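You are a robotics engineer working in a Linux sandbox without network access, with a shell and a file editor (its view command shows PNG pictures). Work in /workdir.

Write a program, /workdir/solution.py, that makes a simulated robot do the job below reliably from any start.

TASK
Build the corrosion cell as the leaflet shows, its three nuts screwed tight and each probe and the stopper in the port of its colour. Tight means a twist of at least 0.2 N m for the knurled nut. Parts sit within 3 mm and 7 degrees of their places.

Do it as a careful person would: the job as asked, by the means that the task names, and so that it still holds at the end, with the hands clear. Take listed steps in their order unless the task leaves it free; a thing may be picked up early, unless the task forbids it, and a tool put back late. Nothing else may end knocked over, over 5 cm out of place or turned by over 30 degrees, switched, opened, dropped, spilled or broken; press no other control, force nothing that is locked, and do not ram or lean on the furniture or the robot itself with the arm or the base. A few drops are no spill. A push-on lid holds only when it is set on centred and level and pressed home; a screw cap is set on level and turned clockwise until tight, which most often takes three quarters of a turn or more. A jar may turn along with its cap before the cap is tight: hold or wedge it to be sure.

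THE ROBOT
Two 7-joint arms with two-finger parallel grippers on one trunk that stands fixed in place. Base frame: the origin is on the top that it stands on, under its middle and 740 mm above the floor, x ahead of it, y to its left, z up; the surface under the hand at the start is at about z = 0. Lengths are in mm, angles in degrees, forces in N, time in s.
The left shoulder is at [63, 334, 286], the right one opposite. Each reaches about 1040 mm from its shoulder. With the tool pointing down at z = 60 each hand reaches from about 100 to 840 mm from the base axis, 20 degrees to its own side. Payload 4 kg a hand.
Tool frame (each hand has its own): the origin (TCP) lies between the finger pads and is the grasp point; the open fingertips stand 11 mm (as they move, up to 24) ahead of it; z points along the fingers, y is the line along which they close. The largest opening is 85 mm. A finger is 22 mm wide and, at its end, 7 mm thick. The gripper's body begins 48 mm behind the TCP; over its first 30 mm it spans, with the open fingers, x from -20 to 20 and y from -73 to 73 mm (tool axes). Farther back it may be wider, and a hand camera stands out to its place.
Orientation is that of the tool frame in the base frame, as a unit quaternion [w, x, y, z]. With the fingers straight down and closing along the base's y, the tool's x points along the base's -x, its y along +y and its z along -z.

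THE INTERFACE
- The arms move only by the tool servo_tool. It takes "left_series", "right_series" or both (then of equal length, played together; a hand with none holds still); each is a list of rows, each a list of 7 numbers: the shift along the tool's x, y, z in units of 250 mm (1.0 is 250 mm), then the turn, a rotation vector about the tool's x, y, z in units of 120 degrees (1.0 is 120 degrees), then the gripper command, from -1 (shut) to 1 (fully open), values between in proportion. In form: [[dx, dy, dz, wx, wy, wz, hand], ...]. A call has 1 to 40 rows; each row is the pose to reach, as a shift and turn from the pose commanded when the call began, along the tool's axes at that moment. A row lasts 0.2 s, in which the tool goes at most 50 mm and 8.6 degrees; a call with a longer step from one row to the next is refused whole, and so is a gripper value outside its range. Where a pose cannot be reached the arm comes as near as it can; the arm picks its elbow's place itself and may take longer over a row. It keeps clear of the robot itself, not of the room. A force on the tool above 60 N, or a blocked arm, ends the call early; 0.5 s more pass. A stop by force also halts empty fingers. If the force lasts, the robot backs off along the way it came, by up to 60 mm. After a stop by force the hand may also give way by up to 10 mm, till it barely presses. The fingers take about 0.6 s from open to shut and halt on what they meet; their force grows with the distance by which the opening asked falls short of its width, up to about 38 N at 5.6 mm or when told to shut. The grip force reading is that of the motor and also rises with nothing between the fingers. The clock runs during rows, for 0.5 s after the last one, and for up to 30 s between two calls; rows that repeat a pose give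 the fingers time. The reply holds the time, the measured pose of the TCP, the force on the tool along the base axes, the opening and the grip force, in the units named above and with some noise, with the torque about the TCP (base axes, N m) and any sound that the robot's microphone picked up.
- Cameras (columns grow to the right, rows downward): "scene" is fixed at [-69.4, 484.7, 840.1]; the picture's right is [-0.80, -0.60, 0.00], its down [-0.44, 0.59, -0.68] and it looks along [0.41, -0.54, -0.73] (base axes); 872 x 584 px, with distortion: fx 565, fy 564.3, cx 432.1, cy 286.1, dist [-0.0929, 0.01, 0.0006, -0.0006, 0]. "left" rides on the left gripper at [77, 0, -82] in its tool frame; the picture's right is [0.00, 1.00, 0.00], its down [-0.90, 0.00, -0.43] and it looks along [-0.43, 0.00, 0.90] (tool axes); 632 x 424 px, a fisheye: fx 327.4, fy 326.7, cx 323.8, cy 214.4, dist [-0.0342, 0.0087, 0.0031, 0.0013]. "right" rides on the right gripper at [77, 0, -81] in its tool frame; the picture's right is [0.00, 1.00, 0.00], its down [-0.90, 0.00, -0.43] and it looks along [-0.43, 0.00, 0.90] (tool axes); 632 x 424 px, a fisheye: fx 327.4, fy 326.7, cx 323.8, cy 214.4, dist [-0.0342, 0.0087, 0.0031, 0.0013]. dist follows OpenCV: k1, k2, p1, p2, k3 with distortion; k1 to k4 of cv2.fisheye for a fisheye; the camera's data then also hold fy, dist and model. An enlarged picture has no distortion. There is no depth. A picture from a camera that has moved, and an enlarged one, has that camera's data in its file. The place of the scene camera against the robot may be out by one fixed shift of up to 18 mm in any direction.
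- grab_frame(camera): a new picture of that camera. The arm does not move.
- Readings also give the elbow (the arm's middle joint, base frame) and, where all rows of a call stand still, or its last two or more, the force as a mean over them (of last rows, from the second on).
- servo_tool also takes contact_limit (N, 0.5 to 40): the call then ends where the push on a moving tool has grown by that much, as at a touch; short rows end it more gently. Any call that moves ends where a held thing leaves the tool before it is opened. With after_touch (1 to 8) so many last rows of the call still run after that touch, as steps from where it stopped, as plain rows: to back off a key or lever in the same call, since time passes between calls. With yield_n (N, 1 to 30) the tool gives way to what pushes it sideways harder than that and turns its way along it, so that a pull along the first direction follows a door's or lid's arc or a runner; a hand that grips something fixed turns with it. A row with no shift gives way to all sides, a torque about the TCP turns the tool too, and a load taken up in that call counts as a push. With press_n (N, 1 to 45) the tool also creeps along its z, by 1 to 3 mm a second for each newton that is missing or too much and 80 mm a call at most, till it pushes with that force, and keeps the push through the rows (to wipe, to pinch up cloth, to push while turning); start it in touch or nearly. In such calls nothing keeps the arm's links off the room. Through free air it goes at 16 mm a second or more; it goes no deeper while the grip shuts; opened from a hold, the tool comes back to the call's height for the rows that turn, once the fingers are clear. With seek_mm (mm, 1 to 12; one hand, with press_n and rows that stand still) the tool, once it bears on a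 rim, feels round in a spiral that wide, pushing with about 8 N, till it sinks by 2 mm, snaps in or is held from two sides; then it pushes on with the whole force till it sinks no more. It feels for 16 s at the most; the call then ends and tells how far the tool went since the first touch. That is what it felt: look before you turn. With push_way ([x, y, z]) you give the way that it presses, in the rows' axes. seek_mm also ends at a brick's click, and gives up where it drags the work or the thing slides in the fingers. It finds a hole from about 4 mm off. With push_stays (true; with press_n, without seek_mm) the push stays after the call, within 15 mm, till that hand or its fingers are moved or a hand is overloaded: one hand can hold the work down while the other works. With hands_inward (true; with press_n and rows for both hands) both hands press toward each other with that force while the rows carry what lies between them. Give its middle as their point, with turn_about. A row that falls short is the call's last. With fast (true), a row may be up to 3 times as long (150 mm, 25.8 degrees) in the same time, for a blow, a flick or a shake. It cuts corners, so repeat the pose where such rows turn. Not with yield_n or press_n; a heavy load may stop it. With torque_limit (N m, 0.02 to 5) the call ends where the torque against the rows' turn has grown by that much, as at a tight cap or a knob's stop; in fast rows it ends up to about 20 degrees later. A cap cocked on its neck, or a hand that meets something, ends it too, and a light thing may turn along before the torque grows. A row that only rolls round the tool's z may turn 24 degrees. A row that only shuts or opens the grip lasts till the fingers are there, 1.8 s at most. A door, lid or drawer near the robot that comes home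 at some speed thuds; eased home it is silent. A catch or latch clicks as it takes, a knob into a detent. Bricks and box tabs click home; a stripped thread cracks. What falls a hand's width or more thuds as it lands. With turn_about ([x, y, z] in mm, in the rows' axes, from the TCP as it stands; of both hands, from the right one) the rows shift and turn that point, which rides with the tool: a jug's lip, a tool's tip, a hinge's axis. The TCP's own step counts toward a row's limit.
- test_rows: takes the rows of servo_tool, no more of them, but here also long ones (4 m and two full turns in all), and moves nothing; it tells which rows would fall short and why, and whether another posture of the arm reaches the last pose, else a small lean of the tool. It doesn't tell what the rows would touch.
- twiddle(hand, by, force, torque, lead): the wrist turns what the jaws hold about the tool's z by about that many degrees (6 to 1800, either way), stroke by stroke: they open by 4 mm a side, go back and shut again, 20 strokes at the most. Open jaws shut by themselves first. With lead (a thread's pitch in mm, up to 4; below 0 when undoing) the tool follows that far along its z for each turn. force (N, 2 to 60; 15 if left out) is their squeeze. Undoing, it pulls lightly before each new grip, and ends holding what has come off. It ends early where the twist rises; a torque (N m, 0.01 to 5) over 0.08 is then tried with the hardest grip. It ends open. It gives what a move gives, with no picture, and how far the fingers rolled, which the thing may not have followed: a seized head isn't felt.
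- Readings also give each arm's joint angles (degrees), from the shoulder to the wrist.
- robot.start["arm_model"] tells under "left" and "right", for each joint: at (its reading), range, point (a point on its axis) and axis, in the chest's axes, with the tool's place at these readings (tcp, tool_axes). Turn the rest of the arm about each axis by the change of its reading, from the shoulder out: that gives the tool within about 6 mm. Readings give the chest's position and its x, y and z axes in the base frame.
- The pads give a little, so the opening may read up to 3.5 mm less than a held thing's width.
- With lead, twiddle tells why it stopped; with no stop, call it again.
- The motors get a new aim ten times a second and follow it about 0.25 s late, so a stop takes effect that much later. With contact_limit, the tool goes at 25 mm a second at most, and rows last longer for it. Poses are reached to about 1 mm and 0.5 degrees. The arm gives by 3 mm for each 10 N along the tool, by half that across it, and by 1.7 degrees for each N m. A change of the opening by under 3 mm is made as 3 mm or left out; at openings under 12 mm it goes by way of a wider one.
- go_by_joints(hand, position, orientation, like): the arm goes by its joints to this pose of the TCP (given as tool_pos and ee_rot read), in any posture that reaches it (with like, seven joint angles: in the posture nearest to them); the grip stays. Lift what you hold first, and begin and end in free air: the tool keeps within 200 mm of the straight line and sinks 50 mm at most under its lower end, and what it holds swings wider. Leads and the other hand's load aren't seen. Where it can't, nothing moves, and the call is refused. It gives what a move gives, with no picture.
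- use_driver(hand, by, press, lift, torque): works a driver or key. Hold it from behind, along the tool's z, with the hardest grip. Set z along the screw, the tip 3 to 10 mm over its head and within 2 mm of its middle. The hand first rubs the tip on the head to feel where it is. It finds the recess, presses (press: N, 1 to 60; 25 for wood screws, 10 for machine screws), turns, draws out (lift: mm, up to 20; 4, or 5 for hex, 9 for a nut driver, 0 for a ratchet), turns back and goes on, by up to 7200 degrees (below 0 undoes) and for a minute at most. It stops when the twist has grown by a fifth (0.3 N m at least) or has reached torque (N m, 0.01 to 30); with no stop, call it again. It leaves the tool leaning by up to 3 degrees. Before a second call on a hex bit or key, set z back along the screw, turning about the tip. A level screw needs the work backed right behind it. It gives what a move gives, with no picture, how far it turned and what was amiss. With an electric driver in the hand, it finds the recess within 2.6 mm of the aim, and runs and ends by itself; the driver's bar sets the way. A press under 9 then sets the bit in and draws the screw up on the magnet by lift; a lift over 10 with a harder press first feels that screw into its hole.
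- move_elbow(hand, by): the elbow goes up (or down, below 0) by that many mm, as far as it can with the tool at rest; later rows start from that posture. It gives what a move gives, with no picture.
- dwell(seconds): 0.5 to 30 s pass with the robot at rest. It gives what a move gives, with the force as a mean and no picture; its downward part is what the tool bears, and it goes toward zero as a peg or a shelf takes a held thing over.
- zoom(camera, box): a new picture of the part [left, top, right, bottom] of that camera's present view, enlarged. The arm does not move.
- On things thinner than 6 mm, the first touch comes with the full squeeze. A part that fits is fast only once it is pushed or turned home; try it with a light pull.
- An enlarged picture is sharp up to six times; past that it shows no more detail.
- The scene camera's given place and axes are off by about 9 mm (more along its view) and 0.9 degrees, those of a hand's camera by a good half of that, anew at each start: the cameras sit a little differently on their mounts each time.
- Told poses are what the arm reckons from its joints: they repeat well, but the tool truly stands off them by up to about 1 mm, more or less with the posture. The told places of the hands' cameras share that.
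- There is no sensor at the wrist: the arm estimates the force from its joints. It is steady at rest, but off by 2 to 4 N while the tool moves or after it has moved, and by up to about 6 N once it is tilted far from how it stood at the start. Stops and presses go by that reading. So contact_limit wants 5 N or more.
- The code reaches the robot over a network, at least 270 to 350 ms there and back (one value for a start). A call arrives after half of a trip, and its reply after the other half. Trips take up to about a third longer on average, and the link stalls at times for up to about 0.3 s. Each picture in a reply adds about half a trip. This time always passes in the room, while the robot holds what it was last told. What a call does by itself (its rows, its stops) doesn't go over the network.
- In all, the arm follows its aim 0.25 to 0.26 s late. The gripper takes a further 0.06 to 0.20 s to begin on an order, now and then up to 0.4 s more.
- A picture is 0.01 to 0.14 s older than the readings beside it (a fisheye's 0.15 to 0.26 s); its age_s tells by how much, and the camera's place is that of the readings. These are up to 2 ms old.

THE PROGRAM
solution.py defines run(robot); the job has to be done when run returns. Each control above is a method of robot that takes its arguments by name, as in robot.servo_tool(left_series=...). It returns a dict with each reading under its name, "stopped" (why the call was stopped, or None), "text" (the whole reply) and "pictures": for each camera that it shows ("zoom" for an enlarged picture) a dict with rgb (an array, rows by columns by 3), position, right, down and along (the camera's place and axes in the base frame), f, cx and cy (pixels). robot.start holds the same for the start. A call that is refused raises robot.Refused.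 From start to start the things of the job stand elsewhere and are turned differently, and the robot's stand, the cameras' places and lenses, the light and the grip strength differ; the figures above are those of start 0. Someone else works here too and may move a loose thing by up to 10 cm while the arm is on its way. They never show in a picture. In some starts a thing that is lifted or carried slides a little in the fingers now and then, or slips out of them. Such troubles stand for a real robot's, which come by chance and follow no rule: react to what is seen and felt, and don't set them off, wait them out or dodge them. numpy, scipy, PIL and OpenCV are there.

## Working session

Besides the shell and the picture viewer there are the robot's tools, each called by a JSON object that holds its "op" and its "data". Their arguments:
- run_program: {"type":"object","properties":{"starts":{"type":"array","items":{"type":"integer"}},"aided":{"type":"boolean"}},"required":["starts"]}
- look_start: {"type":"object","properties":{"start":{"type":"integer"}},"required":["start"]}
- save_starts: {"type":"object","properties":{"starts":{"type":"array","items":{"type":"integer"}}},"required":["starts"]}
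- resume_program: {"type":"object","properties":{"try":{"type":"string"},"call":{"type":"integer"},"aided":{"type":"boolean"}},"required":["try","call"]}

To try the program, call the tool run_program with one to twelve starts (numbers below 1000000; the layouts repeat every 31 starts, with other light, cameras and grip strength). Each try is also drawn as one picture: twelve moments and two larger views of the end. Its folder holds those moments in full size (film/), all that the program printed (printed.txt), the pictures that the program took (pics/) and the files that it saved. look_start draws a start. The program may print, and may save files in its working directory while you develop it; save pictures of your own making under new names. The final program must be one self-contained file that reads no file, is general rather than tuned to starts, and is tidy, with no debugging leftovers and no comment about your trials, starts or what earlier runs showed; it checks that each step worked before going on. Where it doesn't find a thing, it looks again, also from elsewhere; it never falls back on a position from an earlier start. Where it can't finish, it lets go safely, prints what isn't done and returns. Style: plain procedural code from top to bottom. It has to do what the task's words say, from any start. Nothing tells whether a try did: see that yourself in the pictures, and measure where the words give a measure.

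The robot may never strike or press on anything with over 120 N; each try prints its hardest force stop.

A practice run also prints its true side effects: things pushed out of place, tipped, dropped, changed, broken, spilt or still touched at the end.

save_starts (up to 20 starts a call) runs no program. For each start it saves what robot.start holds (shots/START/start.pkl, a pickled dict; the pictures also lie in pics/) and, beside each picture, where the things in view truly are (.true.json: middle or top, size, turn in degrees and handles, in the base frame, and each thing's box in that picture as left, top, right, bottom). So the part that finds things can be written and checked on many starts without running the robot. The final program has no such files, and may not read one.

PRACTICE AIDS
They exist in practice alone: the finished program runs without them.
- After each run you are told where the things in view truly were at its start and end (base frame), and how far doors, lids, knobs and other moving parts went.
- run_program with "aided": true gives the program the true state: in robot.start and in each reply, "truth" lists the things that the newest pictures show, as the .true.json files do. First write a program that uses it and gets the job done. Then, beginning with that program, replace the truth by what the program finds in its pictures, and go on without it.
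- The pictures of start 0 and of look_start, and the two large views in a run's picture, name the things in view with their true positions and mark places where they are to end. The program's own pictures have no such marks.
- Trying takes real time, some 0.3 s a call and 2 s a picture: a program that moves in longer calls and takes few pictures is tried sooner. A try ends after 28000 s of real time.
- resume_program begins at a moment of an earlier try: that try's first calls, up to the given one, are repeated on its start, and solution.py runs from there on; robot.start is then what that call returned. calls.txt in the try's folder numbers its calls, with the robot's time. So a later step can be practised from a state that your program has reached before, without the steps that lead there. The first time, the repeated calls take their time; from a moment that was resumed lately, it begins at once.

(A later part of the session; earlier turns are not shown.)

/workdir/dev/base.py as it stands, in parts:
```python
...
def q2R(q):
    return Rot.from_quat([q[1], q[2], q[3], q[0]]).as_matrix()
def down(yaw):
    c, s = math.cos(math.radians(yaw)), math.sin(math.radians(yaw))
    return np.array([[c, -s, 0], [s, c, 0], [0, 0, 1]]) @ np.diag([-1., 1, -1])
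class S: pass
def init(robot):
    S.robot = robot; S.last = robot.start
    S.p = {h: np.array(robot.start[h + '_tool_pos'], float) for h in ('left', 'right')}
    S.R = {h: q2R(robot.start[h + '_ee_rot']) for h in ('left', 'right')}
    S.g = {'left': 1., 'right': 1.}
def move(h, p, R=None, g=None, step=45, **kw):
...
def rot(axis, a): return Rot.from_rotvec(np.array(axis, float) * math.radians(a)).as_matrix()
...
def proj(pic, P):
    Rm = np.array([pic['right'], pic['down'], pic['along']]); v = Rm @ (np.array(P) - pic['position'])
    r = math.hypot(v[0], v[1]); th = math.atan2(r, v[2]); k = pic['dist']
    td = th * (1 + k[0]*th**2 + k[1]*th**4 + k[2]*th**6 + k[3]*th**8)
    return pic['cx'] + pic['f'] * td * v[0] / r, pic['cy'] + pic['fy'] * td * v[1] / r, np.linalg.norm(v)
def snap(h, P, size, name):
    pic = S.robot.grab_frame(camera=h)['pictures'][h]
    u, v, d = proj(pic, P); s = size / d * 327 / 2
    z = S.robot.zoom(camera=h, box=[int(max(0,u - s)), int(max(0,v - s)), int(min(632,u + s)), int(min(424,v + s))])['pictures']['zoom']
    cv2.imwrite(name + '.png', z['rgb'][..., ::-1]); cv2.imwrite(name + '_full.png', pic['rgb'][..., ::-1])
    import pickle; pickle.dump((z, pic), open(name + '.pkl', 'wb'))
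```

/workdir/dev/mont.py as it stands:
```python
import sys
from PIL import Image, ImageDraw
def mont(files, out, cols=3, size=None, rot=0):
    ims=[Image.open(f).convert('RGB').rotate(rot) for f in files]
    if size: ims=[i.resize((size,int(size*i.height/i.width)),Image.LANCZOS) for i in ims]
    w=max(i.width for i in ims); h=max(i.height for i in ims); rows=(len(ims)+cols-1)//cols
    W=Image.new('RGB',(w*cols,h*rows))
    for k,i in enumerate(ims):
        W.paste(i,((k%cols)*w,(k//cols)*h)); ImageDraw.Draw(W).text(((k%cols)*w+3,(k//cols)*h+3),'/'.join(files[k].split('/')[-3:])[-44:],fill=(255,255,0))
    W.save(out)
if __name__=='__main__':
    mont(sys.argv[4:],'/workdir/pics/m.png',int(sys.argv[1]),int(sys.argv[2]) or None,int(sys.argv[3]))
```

View /workdir/pics/m.png

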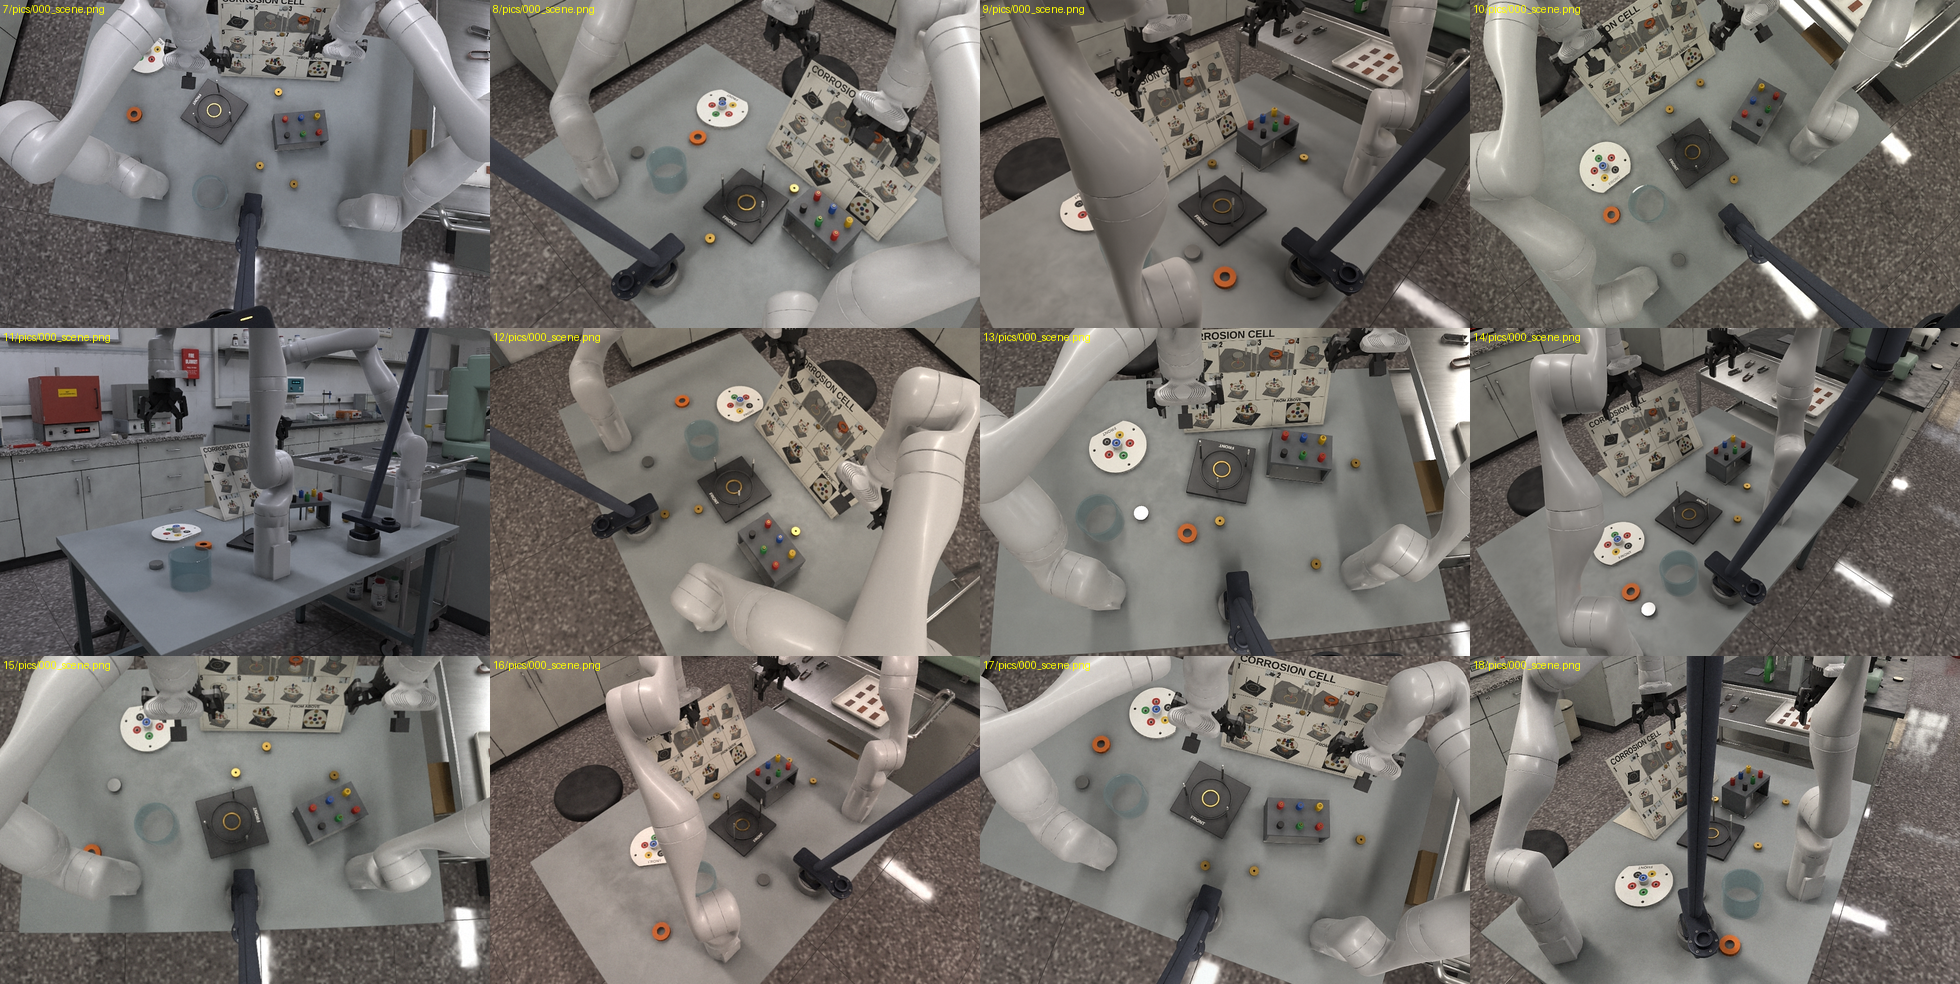

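```bash
cd /workdir; cat > dev/chk.py <<'EOF'
import json,pickle,numpy as np,sys
sys.path.insert(0,'dev')
from base import q2R
np.set_printoptions(precision=4,suppress=True,linewidth=200)
sizes={}
for s in range(20):
    d=pickle.load(open(f'shots/{s}/start.pkl','rb'))
    t={}
    for c in ['scene','left','right']:
        for th in json.load(open(f'shots/{s}/pics/000_{c}.true.json'))['things']:
            sizes.setdefault(th['name'],set()).add((tuple(th['size']),tuple(th['foot_top_z']),th['tilt']))
            t[(th['name'],tuple(th['centre']))]=th
    out=[]
    for h in ('left','right'):
        pic=d['pictures'][h]; R=np.array(d['arm_model'][h]['tool_axes']).T
        out.append(np.round(R.T@(pic['position']-np.array(d[h+'_tool_pos'])),1)); out.append(np.round(R.T@pic['along'],4))
    H=[v for k,v in t.items() if k[0]=='electrode holder'][0]
    a=np.radians(H['yaw']); M=np.array([[np.cos(a),np.sin(a)],[-np.sin(a),np.cos(a)]])
    lay=sorted((tuple(np.round(M@(np.array(v['centre'][:2])-H['centre'][:2])/5).astype(int)*5),k[0][:3]) for k,v in t.items() if v['size'][0]<20)
    print(s,*out,pic['f'],pic['cx'],pic['dist'][0],d['left_joint angles'][2],d['right_joint angles'][2], ' '.join(f'{n}{int(p[0])},{int(p[1])}' for p,n in lay))
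for k,v in sizes.items(): print(k,v)
EOF
python3 dev/chk.py
```

```text
0 [ 76.4   0.2 -81.7] [-0.4301  0.      0.9028] [ 76.3  -0.6 -82.4] [-0.4301  0.      0.9028] 327.4 323.8 -0.0342 -6.9 30.2 por-50,-25 gra-50,25 gas0,-25 ref0,25 gra50,-25 tem50,25
1 [ 76.6  -0.3 -81.5] [-0.4304 -0.0006  0.9026] [ 77.   -1.1 -82.2] [-0.4306 -0.0006  0.9025] 327.4 323.8 -0.0342 50.8 0.2 por-50,-25 gra-50,25 gas0,-25 ref0,25 gra50,-25 tem50,25
2 [ 77.6  -0.  -81.4] [-0.4305  0.0012  0.9026] [ 77.5   0.4 -82.1] [-0.4303  0.001   0.9027] 327.4 323.8 -0.0342 -24.7 -89.7 por-50,-25 gra-50,25 gas0,-25 ref0,25 gra50,-25 tem50,25
3 [ 77.6   0.2 -81.2] [-0.4307  0.0003  0.9025] [ 77.1   0.9 -82.6] [-0.4308  0.0007  0.9025] 327.4 323.8 -0.0342 4.0 16.3 por-50,-25 gra-50,25 gas0,-25 ref0,25 gra50,-25 tem50,25
4 [ 77.1   0.7 -81.2] [-0.4309 -0.0001  0.9024] [ 76.6   0.9 -82.2] [-0.431  -0.0004  0.9023] 327.4 323.8 -0.0342 3.0 15.6 por-50,-25 gra-50,25 gas0,-25 ref0,25 gra50,-25 tem50,25
5 [ 77.5   0.3 -81.5] [-0.4295  0.0006  0.9031] [ 78.3   0.7 -82.3] [-0.4295  0.0006  0.9031] 327.4 323.8 -0.0342 -51.3 -25.9 por-50,-25 gra-50,25 gas0,-25 ref0,25 gra50,-25 tem50,25
6 [ 76.8   0.6 -81.1] [-0.4306 -0.0004  0.9025] [ 77.2   0.2 -82. ] [-0.4303 -0.0007  0.9027] 327.4 323.8 -0.0342 -85.9 -0.4 por-50,-25 gra-50,25 gas0,-25 ref0,25 gra50,-25 tem50,25
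7 [ 76.9  -0.7 -81.1] [-0.4305  0.0014  0.9026] [ 77.8  -0.8 -82.6] [-0.4303  0.0009  0.9027] 327.4 323.8 -0.0342 -7.6 -37.4 por-50,-25 gra-50,25 gas0,-25 ref0,25 gra50,-25 tem50,25
8 [ 76.9  -0.7 -81.5] [-0.4314 -0.0011  0.9021] [ 78.2  -0.2 -82.5] [-0.4315 -0.0009  0.9021] 327.4 323.8 -0.0342 -23.2 -88.4 por-50,-25 gra-50,25 gas0,-25 ref0,25 gra50,-25 tem50,25
9 [ 77.5  -0.  -81.4] [-0.4314  0.0008  0.9022] [ 77.8   1.  -82.6] [-0.4313  0.0007  0.9022] 327.4 323.8 -0.0342 -22.4 -90.2 por-50,-25 gra-50,25 gas0,-25 ref0,25 gra50,-25 tem50,25
10 [ 76.8   0.8 -81.2] [-0.4311  0.0003  0.9023] [ 76.    0.9 -83. ] [-0.4309 -0.      0.9024] 327.4 323.8 -0.0342 -15.6 72.4 por-50,-25 gra-50,25 gas0,-25 ref0,25 gra50,-25 tem50,25
11 [ 76.    0.1 -81.3] [-0.4306 -0.0002  0.9026] [ 76.3  -0.8 -82.6] [-0.4307  0.0001  0.9025] 327.4 323.8 -0.0342 15.6 3.6 por-50,-25 gra-50,25 gas0,-25 ref0,25 gra50,-25 tem50,25
12 [ 77.7   0.  -81.2] [-0.4315 -0.0012  0.9021] [ 78.    0.7 -82.8] [-0.4316 -0.0014  0.9021] 327.4 323.8 -0.0342 -30.3 75.6 por-50,-25 gra-50,25 gas0,-25 ref0,25 gra50,-25 tem50,25
13 [ 76.8   0.7 -81.2] [-0.4305 -0.0005  0.9026] [ 76.1   0.6 -82.6] [-0.4303 -0.0007  0.9027] 327.4 323.8 -0.0342 -21.5 -76.8 por-50,-25 gra-50,25 gas0,-25 ref0,25 gra50,-25 tem50,25
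14 [ 77.7   0.9 -81.3] [-0.4298 -0.0012  0.9029] [ 76.9   1.2 -82.7] [-0.4302 -0.0013  0.9028] 327.4 323.8 -0.0342 8.6 59.0 por-50,-25 gra-50,25 gas0,-25 ref0,25 gra50,-25 tem50,25
15 [ 77.5  -0.  -81.5] [-0.4296 -0.      0.903 ] [ 77.7   1.  -82.7] [-0.4295  0.0002  0.903 ] 327.4 323.8 -0.0342 -21.7 73.1 por-50,-25 gra-50,25 gas0,-25 ref0,25 gra50,-25 tem50,25
16 [ 77.8   0.  -81.2] [-0.4306 -0.0014  0.9026] [ 77.6   0.9 -82.6] [-0.4307 -0.0013  0.9025] 327.4 323.8 -0.0342 -22.5 -66.8 por-50,-25 gra-50,25 gas0,-25 ref0,25 gra50,-25 tem50,25
17 [ 77.5   0.7 -81.3] [-0.4312  0.0014  0.9022] [ 76.3   1.3 -82.7] [-0.4313  0.0014  0.9022] 327.4 323.8 -0.0342 -25.0 -61.3 por-50,-25 gra-50,25 gas0,-25 ref0,25 gra50,-25 tem50,25
18 [ 76.4  -0.1 -81.4] [-0.43   -0.0004  0.9027] [ 76.4  -0.7 -82.6] [-0.4298 -0.0004  0.903 ] 327.4 323.8 -0.0342 -24.2 -55.3 por-50,-25 gra-50,25 gas0,-25 ref0,25 gra50,-25 tem50,25
19 [ 77.4   0.1 -81.4] [-0.4292 -0.0006  0.9032] [ 76.7   1.  -82.4] [-0.4293 -0.0006  0.9031] 327.4 323.8 -0.0342 -18.0 -86.1 por-50,-25 gra-50,25 gas0,-25 ref0,25 gra50,-25 tem50,25
cell base {((170.0, 170.0, 121.0), (0.0, 121.0), 0)}
polished sample disc {((40.0, 40.0, 14.0), (0.0, 14.0), 0)}
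masking cap {((51.0, 51.0, 12.0), (0.0, 12.0), 0)}
cell tube {((109.0, 109.0, 80.0), (0.0, 80.0), 0)}
cell lid {((166.0, 149.0, 30.0), (0.0, 30.0), 0)}
graphite electrode {((17.0, 17.0, 91.0), (38.0, 129.0), 0)}
gas tube {((17.0, 17.0, 104.0), (30.0, 134.0), 0)}
temperature probe {((17.0, 17.0, 83.0), (46.0, 129.0), 0)}
port stopper {((17.0, 17.0, 42.0), (84.0, 126.0), 0)}
reference electrode {((17.0, 17.0, 115.0), (14.0, 129.0), 0)}
knurled nut {((26.0, 26.0, 16.0), (0.0, 16.0), 0)}
electrode holder {((164.0, 110.0, 100.0), (0.0, 100.0), 0)}
leaflet {((420.0, 193.0, 265.0), (0.0, 265.0), 0)}
```

```bash
cd /workdir; cat > dev/exp1.py <<'EOF'
import pickle, time
SH = {'left': np.array([60, 330, 286.]), 'right': np.array([60, -330, 286.])}
SG = {'left': 1, 'right': -1}
def toolR(heading, lean=0): return rot([0,0,1], heading) @ np.diag([1., -1, -1]) @ rot([0,1,0], lean)
def posture(h, p, R):
    w = np.array(p) - 309.4 * R[:, 2] - SH[h]; d = np.linalg.norm(w); a, b = 420.8, 314.3
    az = math.degrees(math.atan2(w[1], w[0]))
    j4 = math.degrees(math.acos(np.clip((d*d - a*a - b*b) / (2*a*b), -1, 1)))
    j2 = math.degrees(math.acos(w[2] / d) - math.acos(np.clip((a*a + d*d - b*b) / (2*a*d), -1, 1)))
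    M = (rot([0,0,1], az) @ rot([0,1,0], j2 + j4)).T @ R @ rot([0,0,1], 180)
    j5, j6, j7 = Rot.from_matrix(M).as_euler('ZYZ', degrees=True)
    return [-SG[h] * az, j2, 0, j4, SG[h] * j5, j6, SG[h] * j7]
def quat(R):
    q = Rot.from_matrix(R).as_quat(); return [float(x) for x in (q[3], q[0], q[1], q[2])]
def joints(h, p, R):
    like = [float(x) for x in posture(h, p, R)]
    r = S.robot.go_by_joints(hand=h, position=[float(x) for x in p], orientation=quat(R), like=like)
    S.p[h] = np.array(p, float); S.R[h] = R; S.last = r
    print('joints', h, np.round(like), r[h + '_joint angles'], r[h + '_tool_pos'], r['clock'], r['stopped'])
def run(robot):
    init(robot)
    B = np.array([326, -121, 16.])
    data = []
    joints('left', [380, 480, 380], toolR(25))
    joints('right', [380, -400, 380], toolR(-12))
    for h in ('right', 'left'):
        az = math.degrees(math.atan2(B[1] - SH[h][1], B[0] - SH[h][0]))
        if h == 'left': joints('right', [380, -400, 380], toolR(-12))
        for rel, z, dx, dy, lean in [(y, 200, 0, 0, 0) for y in (0, 60, 120, 0, -60, -120)] + [(y, 330, 0, 0, 0) for y in (-120, 0, 120)] + [(0, 200, 0, 90, 0), (0, 200, 0, -90, 0), (0, 200, -80, 0, 0), (0, 200, 60, 0, 0), (0, 200, 0, 0, 15), (0, 200, 0, 0, -15)]:
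            p = np.array([326 + dx, -121 + dy, z]); R = toolR(az + rel, lean)
            if abs(rel) == 120 and z == 330 and rel > 0: pass
            r = move(h, p, R); print('    ', r[h + '_joint angles'], np.round(posture(h, p, R)), r[h + '_elbow'])
            rr = robot.grab_frame(camera=h); pic = rr['pictures'][h]
            u, v, d = proj(pic, B); s = 75 / d * 327 / 2
            z = robot.zoom(camera=h, box=[int(max(0,u - s)), int(max(0,v - s)), int(min(632,u + s)), int(min(424,v + s))])['pictures']['zoom']
            data.append((h, {k: v for k, v in S.last.items() if k != 'pictures'}, pic, z))
        print(rr.keys())
        pickle.dump(data, open('cal.pkl', 'wb'))
        move(h, [326, -121, 200], toolR(az))
        for i in range(4):
            r = robot.servo_tool(**{h + '_series': [[0, 0, 0, 0, 0, 0, 1]]}); print('still', r[h + '_tool_pos'], r[h + '_ee_rot'], r[h + '_wrist_force'], r['clock'])
        for ax, st in ((0, .2), (0, .2), (0, .2), (0, .2), (0, -.2), (0, -.2), (0, -.2), (0, -.2), (1, .3), (1, .3), (1, -.3), (1, -.3)):
            row = [0, 0, 0, 0, 0, 0, 1]; row[ax] = st / 250
            r = robot.servo_tool(**{h + '_series': [row]}); print('step', ax, st, np.round(S.R[h].T @ (np.array(r[h + '_tool_pos']) - S.p[h]), 2), r[h + '_ee_rot'], r[h + '_wrist_force'])
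    # gripper pictures
    joints('left', [330, 250, 300], toolR(90, -55) if False else down(-90) @ rot([0,1,0], -55) @ rot([0,0,1], 180))
    joints('right', [330, -150, 230], toolR(0))
    snap('left', [330, -150, 330], 380, 'g_side')
    move('right', [330, -150, 230], toolR(90))
    snap('left', [330, -150, 330], 380, 'g_front')
    move('right', [330, -150, 230], toolR(90), g=-0.4)
    move('right', [330, -150, 230], toolR(90), g=-0.4)
    print(S.last['right_width'])
    snap('left', [330, -150, 330], 380, 'g_front2')
    r = robot.test_rows(right_series=[[0.5, -1.2, 0.8, 0, 0, 0, 1], [1.0, -0.4, 0.8, 0, 0, 0, 1]])
    print(r)
    r = robot.test_rows(right_series=[[0., 0, 0.1, 0, 0, 0, 1]])
    print(r)
    r = robot.test_rows(right_series=[[0., 0, 0.1, 0, 0, 1.4, 1], [0., 0, 0.1, 0, 0, 2.8, 1]])
    print(r)
EOF
cat dev/base.py dev/exp1.py > solution.py
```

```text
(no output)
```

{"op": "run_program", "data": {"starts": [0]}}

```text
start 0: the program ran to its end; ended at 195 s after 141 calls; force stops 0; side effects: none; picture: runs/005_start0/film.png
truly, at the start (base frame, mm): cell base middle [326.0, -121.0, 61.0], turned 25.0 degrees; polished sample disc middle [212.0, 123.0, 7.0], turned 100.0 degrees; masking cap middle [154.0, -48.0, 6.0], turned -12.0 degrees; cell tube middle [312.0, 328.0, 40.0], turned 136.0 degrees; cell lid middle [358.0, 111.0, 15.0], turned -6.0 degrees; graphite electrode middle [408.0, -304.0, 84.0], turned -168.0 degrees; graphite electrode middle [378.0, -413.0, 84.0], turned -168.0 degrees; gas tube middle [368.0, -364.0, 82.0], turned -168.0 degrees; temperature probe middle [429.0, -402.0, 88.0], turned -168.0 degrees; port stopper middle [357.0, -315.0, 105.0], turned -168.0 degrees; reference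 electrode middle [419.0, -353.0, 72.0], turned -168.0 degrees; knurled nut middle [115.0, -154.0, 8.0], turned -13.0 degrees; knurled nut middle [254.0, -298.0, 8.0], turned 35.0 degrees; knurled nut middle [145.0, -401.0, 8.0], turned 45.0 degrees; electrode holder middle [393.0, -359.0, 50.0], turned -78.0 degrees; leaflet middle [609.0, -209.0, 133.0], turned -89.0 degrees
truly, at the end (base frame, mm): cell base middle [326.0, -121.0, 61.0], turned 25.0 degrees; polished sample disc middle [212.0, 123.0, 7.0], turned 100.0 degrees; masking cap middle [154.0, -48.0, 6.0], turned -12.0 degrees; cell tube middle [312.0, 328.0, 40.0], turned 136.0 degrees; cell lid middle [358.0, 111.0, 15.0], turned -6.0 degrees; graphite electrode middle [408.0, -304.0, 84.0], turned -168.0 degrees; graphite electrode middle [378.0, -413.0, 84.0], turned -168.0 degrees; gas tube middle [368.0, -364.0, 82.0], turned -168.0 degrees; temperature probe middle [429.0, -402.0, 88.0], turned -168.0 degrees; port stopper middle [357.0, -315.0, 105.0], turned -168.0 degrees; reference electrode middle [419.0, -353.0, 72.0], turned -168.0 degrees; knurled nut middle [115.0, -154.0, 8.0], turned -13.0 degrees; knurled nut middle [254.0, -298.0, 8.0], turned 35.0 degrees; knurled nut middle [145.0, -401.0, 8.0], turned 45.0 degrees; electrode holder middle [393.0, -359.0, 50.0], turned -78.0 degrees; leaflet middle [609.0, -209.0, 133.0], turned -89.0 degrees
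7
still [325.9, -120.2, 200.0] [0.002, 0.868, -0.497, 0.0] [0.1, -0.8, -0.3] 157.7
still [325.9, -120.2, 199.9] [0.002, 0.868, -0.497, 0.0] [0.0, -0.7, -0.2] 158.7
still [325.9, -120.2, 199.9] [0.002, 0.868, -0.497, 0.0] [0.0, -0.6, -0.3] 159.7
step 0 0.2 [-0.74 -0.32  0.1 ] [0.002, 0.868, -0.497, 0.0] [0.1, -0.6, -0.1]
step 0 0.2 [ 0.43 -0.33  0.3 ] [0.002, 0.868, -0.497, 0.0] [-0.8, -1.6, -1.1]
step 0 0.2 [ 0.43 -0.33  0.2 ] [0.002, 0.868, -0.497, 0.0] [-0.8, -1.4, -0.9]
step 0 0.2 [ 0.43 -0.33  0.2 ] [0.002, 0.868, -0.497, 0.0] [-0.8, -1.4, -1.0]
step 0 -0.2 [ 0.43 -0.33  0.2 ] [0.002, 0.868, -0.497, 0.0] [-0.9, -1.4, -1.0]
step 0 -0.2 [ 0.43 -0.33  0.2 ] [0.002, 0.868, -0.497, 0.0] [-0.7, -1.5, -1.0]
step 0 -0.2 [ 0.43 -0.33  0.2 ] [0.002, 0.868, -0.497, 0.0] [-0.7, -1.4, -1.1]
step 0 -0.2 [ 0.43 -0.33  0.2 ] [0.002, 0.868, -0.497, 0.0] [-0.8, -1.4, -1.0]
step 1 0.3 [ 0.43 -0.33  0.2 ] [0.002, 0.868, -0.497, 0.0] [-0.7, -1.3, -1.0]
step 1 0.3 [-0.59  0.81  0.  ] [0.002, 0.868, -0.497, 0.0] [0.4, -0.7, -0.9]
step 1 -0.3 [-0.54  0.72  0.  ] [0.002, 0.868, -0.497, 0.0] [0.5, -0.6, -0.7]
step 1 -0.3 [ 0.29 -0.29  0.2 ] [0.002, 0.868, -0.497, 0.0] [-1.1, -0.1, 0.0]
joints left [-33.  13.   0. 121. -44.  85. 143.] [-35.0, 13.2, -2.4, 120.9, -43.4, 85.2, 142.1] [330.1, 249.6, 300.1] 181.1 None
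joints right [ 34.   8.   0. 114.  -0.  59. -34.] [29.6, 7.8, -4.3, 113.6, 0.5, 58.5, -34.2] [330.0, -149.1, 229.6] 183.9 None
right to [ 330. -150.  230.] -> [330.3, -149.8, 229.7] None
right to [ 330. -150.  230.] -> [330.3, -149.7, 229.8] None
right to [ 330. -150.  230.] -> [330.3, -149.8, 229.7] None
25.1
{'stopped': None, 'text': "right hand would fall short: row 1, 2 (row 1: the arm would meet the robot's body; short by 49.0 mm and 0.0 degrees; another posture of the arm reaches the last pose)", 'right hand would fall short': "row 1, 2 (row 1: the arm would meet the robot's body; short by 49.0 mm and 0.0 degrees; another posture of the arm reaches the last pose)", 'pictures': {}}
{'stopped': None, 'text': 'every row is in reach', 'every row is in reach': '', 'pictures': {}}
{'stopped': None, 'text': 'right hand would fall short: row 2 (row 2: joint 6, 7 at its end (1 is at the shoulder); short by 2.0 mm and 17.0 degrees; another posture of the arm reaches the last pose)', 'right hand would fall short': 'row 2 (row 2: joint 6, 7 at its end (1 is at the shoulder); short by 2.0 mm and 17.0 degrees; another posture of the arm reaches the last pose)', 'pictures': {}}
```

```bash
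cd /workdir; d=runs/005_start0; head -52 $d/printed.txt | cut -c1-170;  python3 dev/mont.py 3 0 0 $d/g_side.png $d/g_front.png $d/g_front2.png
```

```text
joints left [-25.   5.   0.  87.   0.  87.   0.] [-20.0, 5.2, 6.1, 87.6, -0.7, 87.2, 1.3] [379.6, 479.7, 379.9] 7.9 None
joints right [-12.   2.   0.  91.  -0.  87.   0.] [2.2, 1.5, 15.3, 91.6, -0.3, 86.9, 1.0] [380.0, -400.7, 379.8] 16.6 None
right to [ 326. -121.  200.] -> [325.3, -121.3, 199.6] None
     [28.7, 12.3, -11.0, 114.7, 2.9, 53.2, -3.0] [ 38.  12.   0. 115.   0.  53.   0.] [140.0, -292.2, 696.9]
right to [ 326. -121.  200.] -> [326.3, -121.0, 199.8] None
     [20.1, 13.1, -21.4, 114.5, 6.0, 53.3, 53.3] [ 38.  12.   0. 115.   0.  53.  60.] [150.0, -303.1, 696.1]
right to [ 326. -121.  200.] -> [326.3, -121.7, 200.2] None
     [10.5, 14.6, -33.2, 114.2, 9.9, 53.7, 109.4] [ 38.  12.   0. 115.  -0.  53. 120.] [161.9, -318.1, 694.0]
right to [ 326. -121.  200.] -> [326.0, -120.9, 200.3] None
     [28.0, 12.4, -11.9, 114.6, 3.2, 53.3, -3.6] [ 38.  12.   0. 115.   0.  53.   0.] [141.0, -293.1, 697.0]
right to [ 326. -121.  200.] -> [326.4, -121.2, 200.0] None
     [35.6, 11.9, -2.6, 114.9, 0.5, 53.1, -60.2] [ 38.  12.   0. 115.  -0.  53. -60.] [133.1, -284.0, 698.0]
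right to [ 326. -121.  200.] -> [326.1, -120.9, 200.1] None
     [43.3, 11.8, 6.5, 115.0, -1.8, 53.3, -117.7] [  38.   12.    0.  115.   -0.   53. -120.] [127.0, -275.1, 698.0]
right to [ 326. -121.  330.] -> [326.0, -121.3, 330.6] None
     [43.4, 4.1, 6.2, 98.0, -0.6, 78.0, -118.9] [  38.    4.    0.   98.   -0.   78. -120.] [86.1, -313.1, 704.8]
right to [ 326. -121.  330.] -> [325.9, -121.2, 330.2] None
     [36.5, 4.3, -1.5, 97.8, 0.2, 78.0, 0.2] [38.  4.  0. 98. -0. 78.  0.] [88.1, -316.1, 705.1]
right to [ 326. -121.  330.] -> [325.7, -121.1, 330.1] None
     [29.4, 4.4, -9.4, 97.8, 0.9, 77.8, 119.1] [ 38.   4.   0.  98.  -0.  78. 120.] [90.0, -318.9, 705.0]
right to [326. -31. 200.] -> [326.0, -31.2, 199.7] None
     [53.1, 19.2, 6.7, 104.5, -2.8, 56.7, -7.2] [ 48.  19.   0. 104.  -0.  56. -10.] [147.9, -221.9, 683.0]
right to [ 326. -211.  200.] -> [325.3, -210.7, 199.5] None
     [35.0, 6.0, 12.3, 122.5, -1.8, 51.8, 16.4] [ 24.   6.   0. 122.   0.  52.  14.] [100.0, -309.2, 704.0]
right to [ 246. -121.  200.] -> [245.7, -121.0, 200.1] None
     [49.3, 4.6, 1.4, 123.8, -0.3, 51.7, -9.6] [ 48.   5.   0. 124.  -0.  51. -10.] [86.1, -308.1, 705.0]
right to [ 386. -121.  200.] -> [386.2, -121.1, 199.5] None
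     [40.2, 17.7, 10.2, 106.9, -3.8, 55.8, 9.8] [ 33.  18.   0. 107.   0.  56.   5.] [162.0, -250.9, 686.2]
right to [ 326. -121.  200.] -> [325.5, -120.7, 199.9] None
     [45.1, 2.8, 7.8, 128.5, -1.5, 33.8, 1.8] [ 38.   3.   0. 128.   0.  34.  -0.] [79.0, -319.0, 706.1]
right to [ 326. -121.  200.] -> [325.7, -121.4, 200.1] None
     [43.8, 21.9, 7.9, 102.5, -2.5, 70.7, 3.1] [ 38.  22.   0. 102.   0.  71.   0.] [177.9, -225.1, 676.0]
dict_keys(['stopped', 'text', 'taken', 'pictures'])
right to [ 326. -121.  200.] -> [326.1, -120.8, 201.0] None
still [326.0, -120.8, 200.7] [0.0, 0.946, 0.326, 0.0] [-1.2, 1.2, -0.6] 76.3
still [326.1, -120.8, 200.8] [0.0, 0.946, 0.326, 0.0] [-1.3, 1.2, -0.7] 77.3
still [326.1, -120.8, 200.8] [0.0, 0.946, 0.326, 0.0] [-1.3, 1.2, -0.5] 78.3
still [326.1, -120.8, 200.8] [0.0, 0.946, 0.326, 0.0] [-1.3, 1.3, -0.5] 79.3
step 0 0.2 [ 0.03 -0.36  0.3 ] [0.0, 0.946, 0.326, 0.0] [-1.0, 1.0, 0.8]
step 0 0.2 [ 0.11 -0.3   0.2 ] [0.0, 0.946, 0.326, 0.0] [-1.1, 0.9, 0.8]
step 0 0.2 [ 0.11 -0.3   0.2 ] [0.0, 0.946, 0.326, 0.0] [-1.0, 0.9, 0.8]
step 0 0.2 [ 1.2  -0.07  0.5 ] [0.0, 0.946, 0.326, 0.0] [-1.7, 0.7, 0.5]
step 0 -0.2 [ 1.2  -0.07  0.5 ] [0.0, 0.946, 0.326, 0.0] [-1.8, 0.8, 0.4]
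step 0 -0.2 [ 1.2  -0.07  0.5 ] [0.0, 0.946, 0.326, 0.0] [-1.8, 0.9, 0.4]
step 0 -0.2 [-0.08 -0.06  0.3 ] [0.0, 0.946, 0.326, 0.0] [-1.3, 1.2, 0.9]
step 0 -0.2 [-0.08 -0.06  0.3 ] [0.0, 0.946, 0.326, 0.0] [-1.4, 1.3, 0.9]
step 1 0.3 [-0.08 -0.06  0.3 ] [0.0, 0.946, 0.326, 0.0] [-1.4, 1.2, 0.9]
step 1 0.3 [-0.04  0.86  0.3 ] [0.0, 0.946, 0.326, 0.0] [-1.3, 1.7, 1.6]
step 1 -0.3 [0.02 0.78 0.3 ] [0.0, 0.946, 0.326, 0.0] [-1.4, 1.8, 1.5]
step 1 -0.3 [-0.11 -0.34  0.5 ] [0.0, 0.946, 0.326, 0.0] [-1.5, 2.2, 1.5]
joints right [-12.   2.   0.  91.  -0.  87.   0.] [-3.6, 1.7, 9.4, 91.3, -0.3, 87.1, 1.1] [380.0, -400.0, 380.1] 95.3 None
left to [ 326. -121.  200.] -> [325.8, -121.0, 199.7] None
```

View /workdir/pics/m.png

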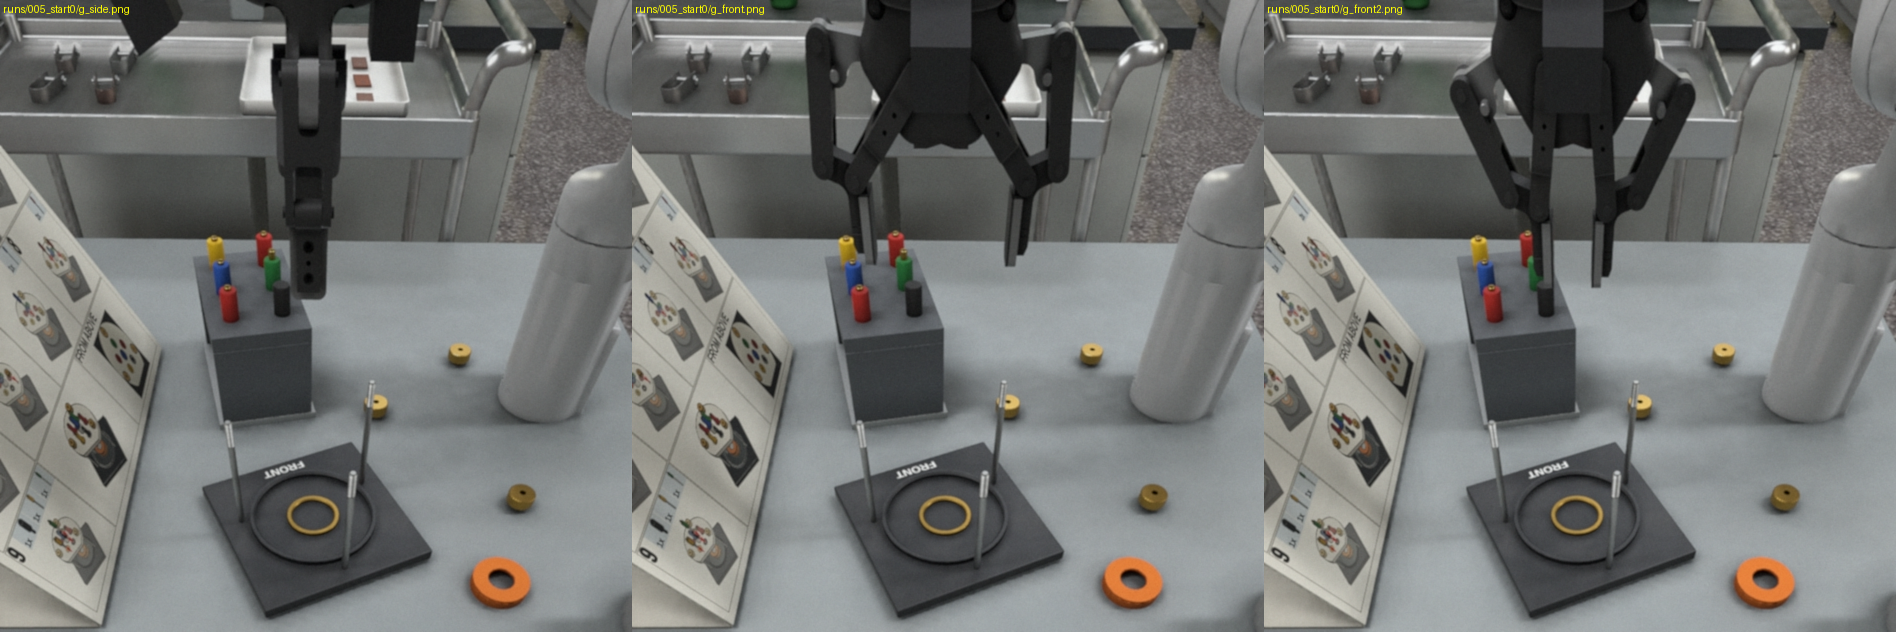

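```bash
cd /workdir; cat > dev/a1.py <<'EOF'
import pickle,numpy as np,cv2,sys
sys.path.insert(0,'dev')
from base import q2R
np.set_printoptions(precision=3,suppress=True,linewidth=200)
D=pickle.load(open('runs/005_start0/cal.pkl','rb'))
for h,r,pic,z in D:
    R=q2R(r[h+'_ee_rot']); p=np.array(r[h+'_tool_pos'])
    Rc=np.array([pic['right'],pic['down'],pic['along']]).T
    RC = np.array([[0, -0.9026, -0.4306], [1, 0, 0], [0, -0.4306, 0.9026]])
    R2=Rc@RC.T
    print(h,R2.T@(pic['position']-p),R.T@pic['along'],R.T@pic['right'], z['position']-pic['position'],z['f'])
ims=[cv2.resize(d[3]['rgb'],(316,316),interpolation=cv2.INTER_AREA) for d in D]
W=np.vstack([np.hstack(ims[i*6:i*6+6]) for i in range(5)])
cv2.imwrite('pics/m.png',W[...,::-1])
EOF
python3 dev/a1.py
```

```text
right [ 76.964   1.204 -82.687] [-0.43  -0.001  0.903] [-0.     1.     0.001] [ 0.1 -0.1  0. ] 2213.8
right [ 76.327   0.566 -82.576] [-0.43  -0.001  0.903] [-0.     1.     0.001] [0.  0.  0.1] 2231.2
right [ 76.322  -0.367 -82.489] [-0.431 -0.001  0.903] [-0.001  1.     0.001] [0. 0. 0.] 2210.3
right [ 76.735   0.794 -82.152] [-0.429 -0.001  0.903] [0.002 1.    0.002] [0. 0. 0.] 2213.8
right [ 77.434   0.648 -82.295] [-0.431 -0.001  0.902] [-0.001  1.     0.001] [ 0.   0.  -0.1] 2241.8
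right [ 77.717  -0.303 -82.424] [-0.431  0.     0.902] [-0.  1. -0.] [ 0.   0.  -0.1] 2231.2
right [ 78.09   -0.724 -82.045] [-0.431  0.     0.902] [ 0.  1. -0.] [ 0.   0.  -0.1] 2357.6
right [ 76.841   1.171 -82.277] [-0.43   0.     0.903] [ 0.  1. -0.] [0. 0. 0.] 2357.6
right [ 75.666  -0.632 -82.367] [-0.429  0.002  0.904] [-0.001  1.    -0.002] [ 0.   0.1 -0.1] 2357.6
right [ 76.793   0.829 -82.603] [-0.429 -0.001  0.903] [0.    1.    0.001] [0.  0.  0.1] 2357.6
right [ 77.173   0.859 -82.581] [-0.431 -0.001  0.902] [-0.  1.  0.] [ 0.1  0.  -0.1] 1774.9
right [ 76.817   0.935 -82.492] [-0.429 -0.002  0.903] [-0.     1.     0.002] [0.1 0.  0.1] 1766.0
right [ 76.646   0.939 -82.57 ] [-0.43  -0.001  0.903] [-0.     1.     0.001] [-0.1  0.   0.2] 2357.6
right [ 77.357   1.124 -82.419] [-0.432 -0.001  0.902] [-0.001  1.     0.001] [ 0.   0.  -0.1] 2357.6
right [ 76.435   1.215 -82.494] [-0.429  0.     0.903] [-0.     1.    -0.001] [0. 0. 0.] 1886.1
left [ 77.264  -0.444 -81.087] [-0.43   0.     0.903] [-0.  1. -0.] [0.1 0.1 0. ] 2220.7
left [ 77.549  -0.003 -81.163] [-0.431 -0.001  0.903] [-0.001  1.     0.001] [ 0.   0.  -0.1] 2220.7
left [ 77.444   0.32  -81.088] [-0.43  -0.001  0.903] [-0.001  1.     0.   ] [ 0.1  0.  -0.1] 2213.8
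left [ 77.352  -0.459 -81.271] [-0.431  0.     0.902] [-0.002  1.    -0.001] [ 0.   0.  -0.1] 2231.2
left [ 76.769  -0.56  -81.411] [-0.431  0.001  0.902] [ 0.     1.    -0.001] [0.  0.  0.1] 2213.8
left [ 76.398  -0.069 -81.727] [-0.43  -0.     0.903] [-0.  1.  0.] [0. 0. 0.] 2213.8
left [ 75.995  -0.195 -81.22 ] [-0.43   0.001  0.903] [-0.     1.    -0.002] [0.1 0.  0. ] 2357.6
left [ 77.146  -0.657 -80.919] [-0.432 -0.001  0.902] [-0.     1.     0.002] [0. 0. 0.] 2357.6
left [ 77.278   0.523 -80.95 ] [-0.43  -0.002  0.903] [-0.002  1.     0.001] [ 0.  -0.1 -0.1] 2357.6
left [ 77.371  -0.172 -81.245] [-0.432  0.001  0.902] [ 0.002  1.    -0.   ] [ 0.   0.  -0.1] 1652.5
left [ 77.415  -0.75  -81.389] [-0.431  0.     0.902] [-0.001  1.    -0.001] [-0.1  0.1  0.2] 2357.6
left [ 77.913  -0.538 -81.255] [-0.432 -0.     0.902] [-0.001  1.    -0.   ] [ 0.1 -0.1 -0.1] 1909.0
left [ 77.438  -0.245 -81.324] [-0.431  0.     0.902] [-0.001  1.    -0.   ] [-0.1  0.   0.1] 2292.7
left [ 77.465  -0.595 -81.065] [-0.431  0.     0.902] [0.001 1.    0.   ] [ 0.   0.  -0.1] 2357.6
left [ 77.45   -0.662 -81.534] [-0.43  -0.002  0.903] [-0.002  1.     0.001] [0.1 0.  0.1] 1898.8
```

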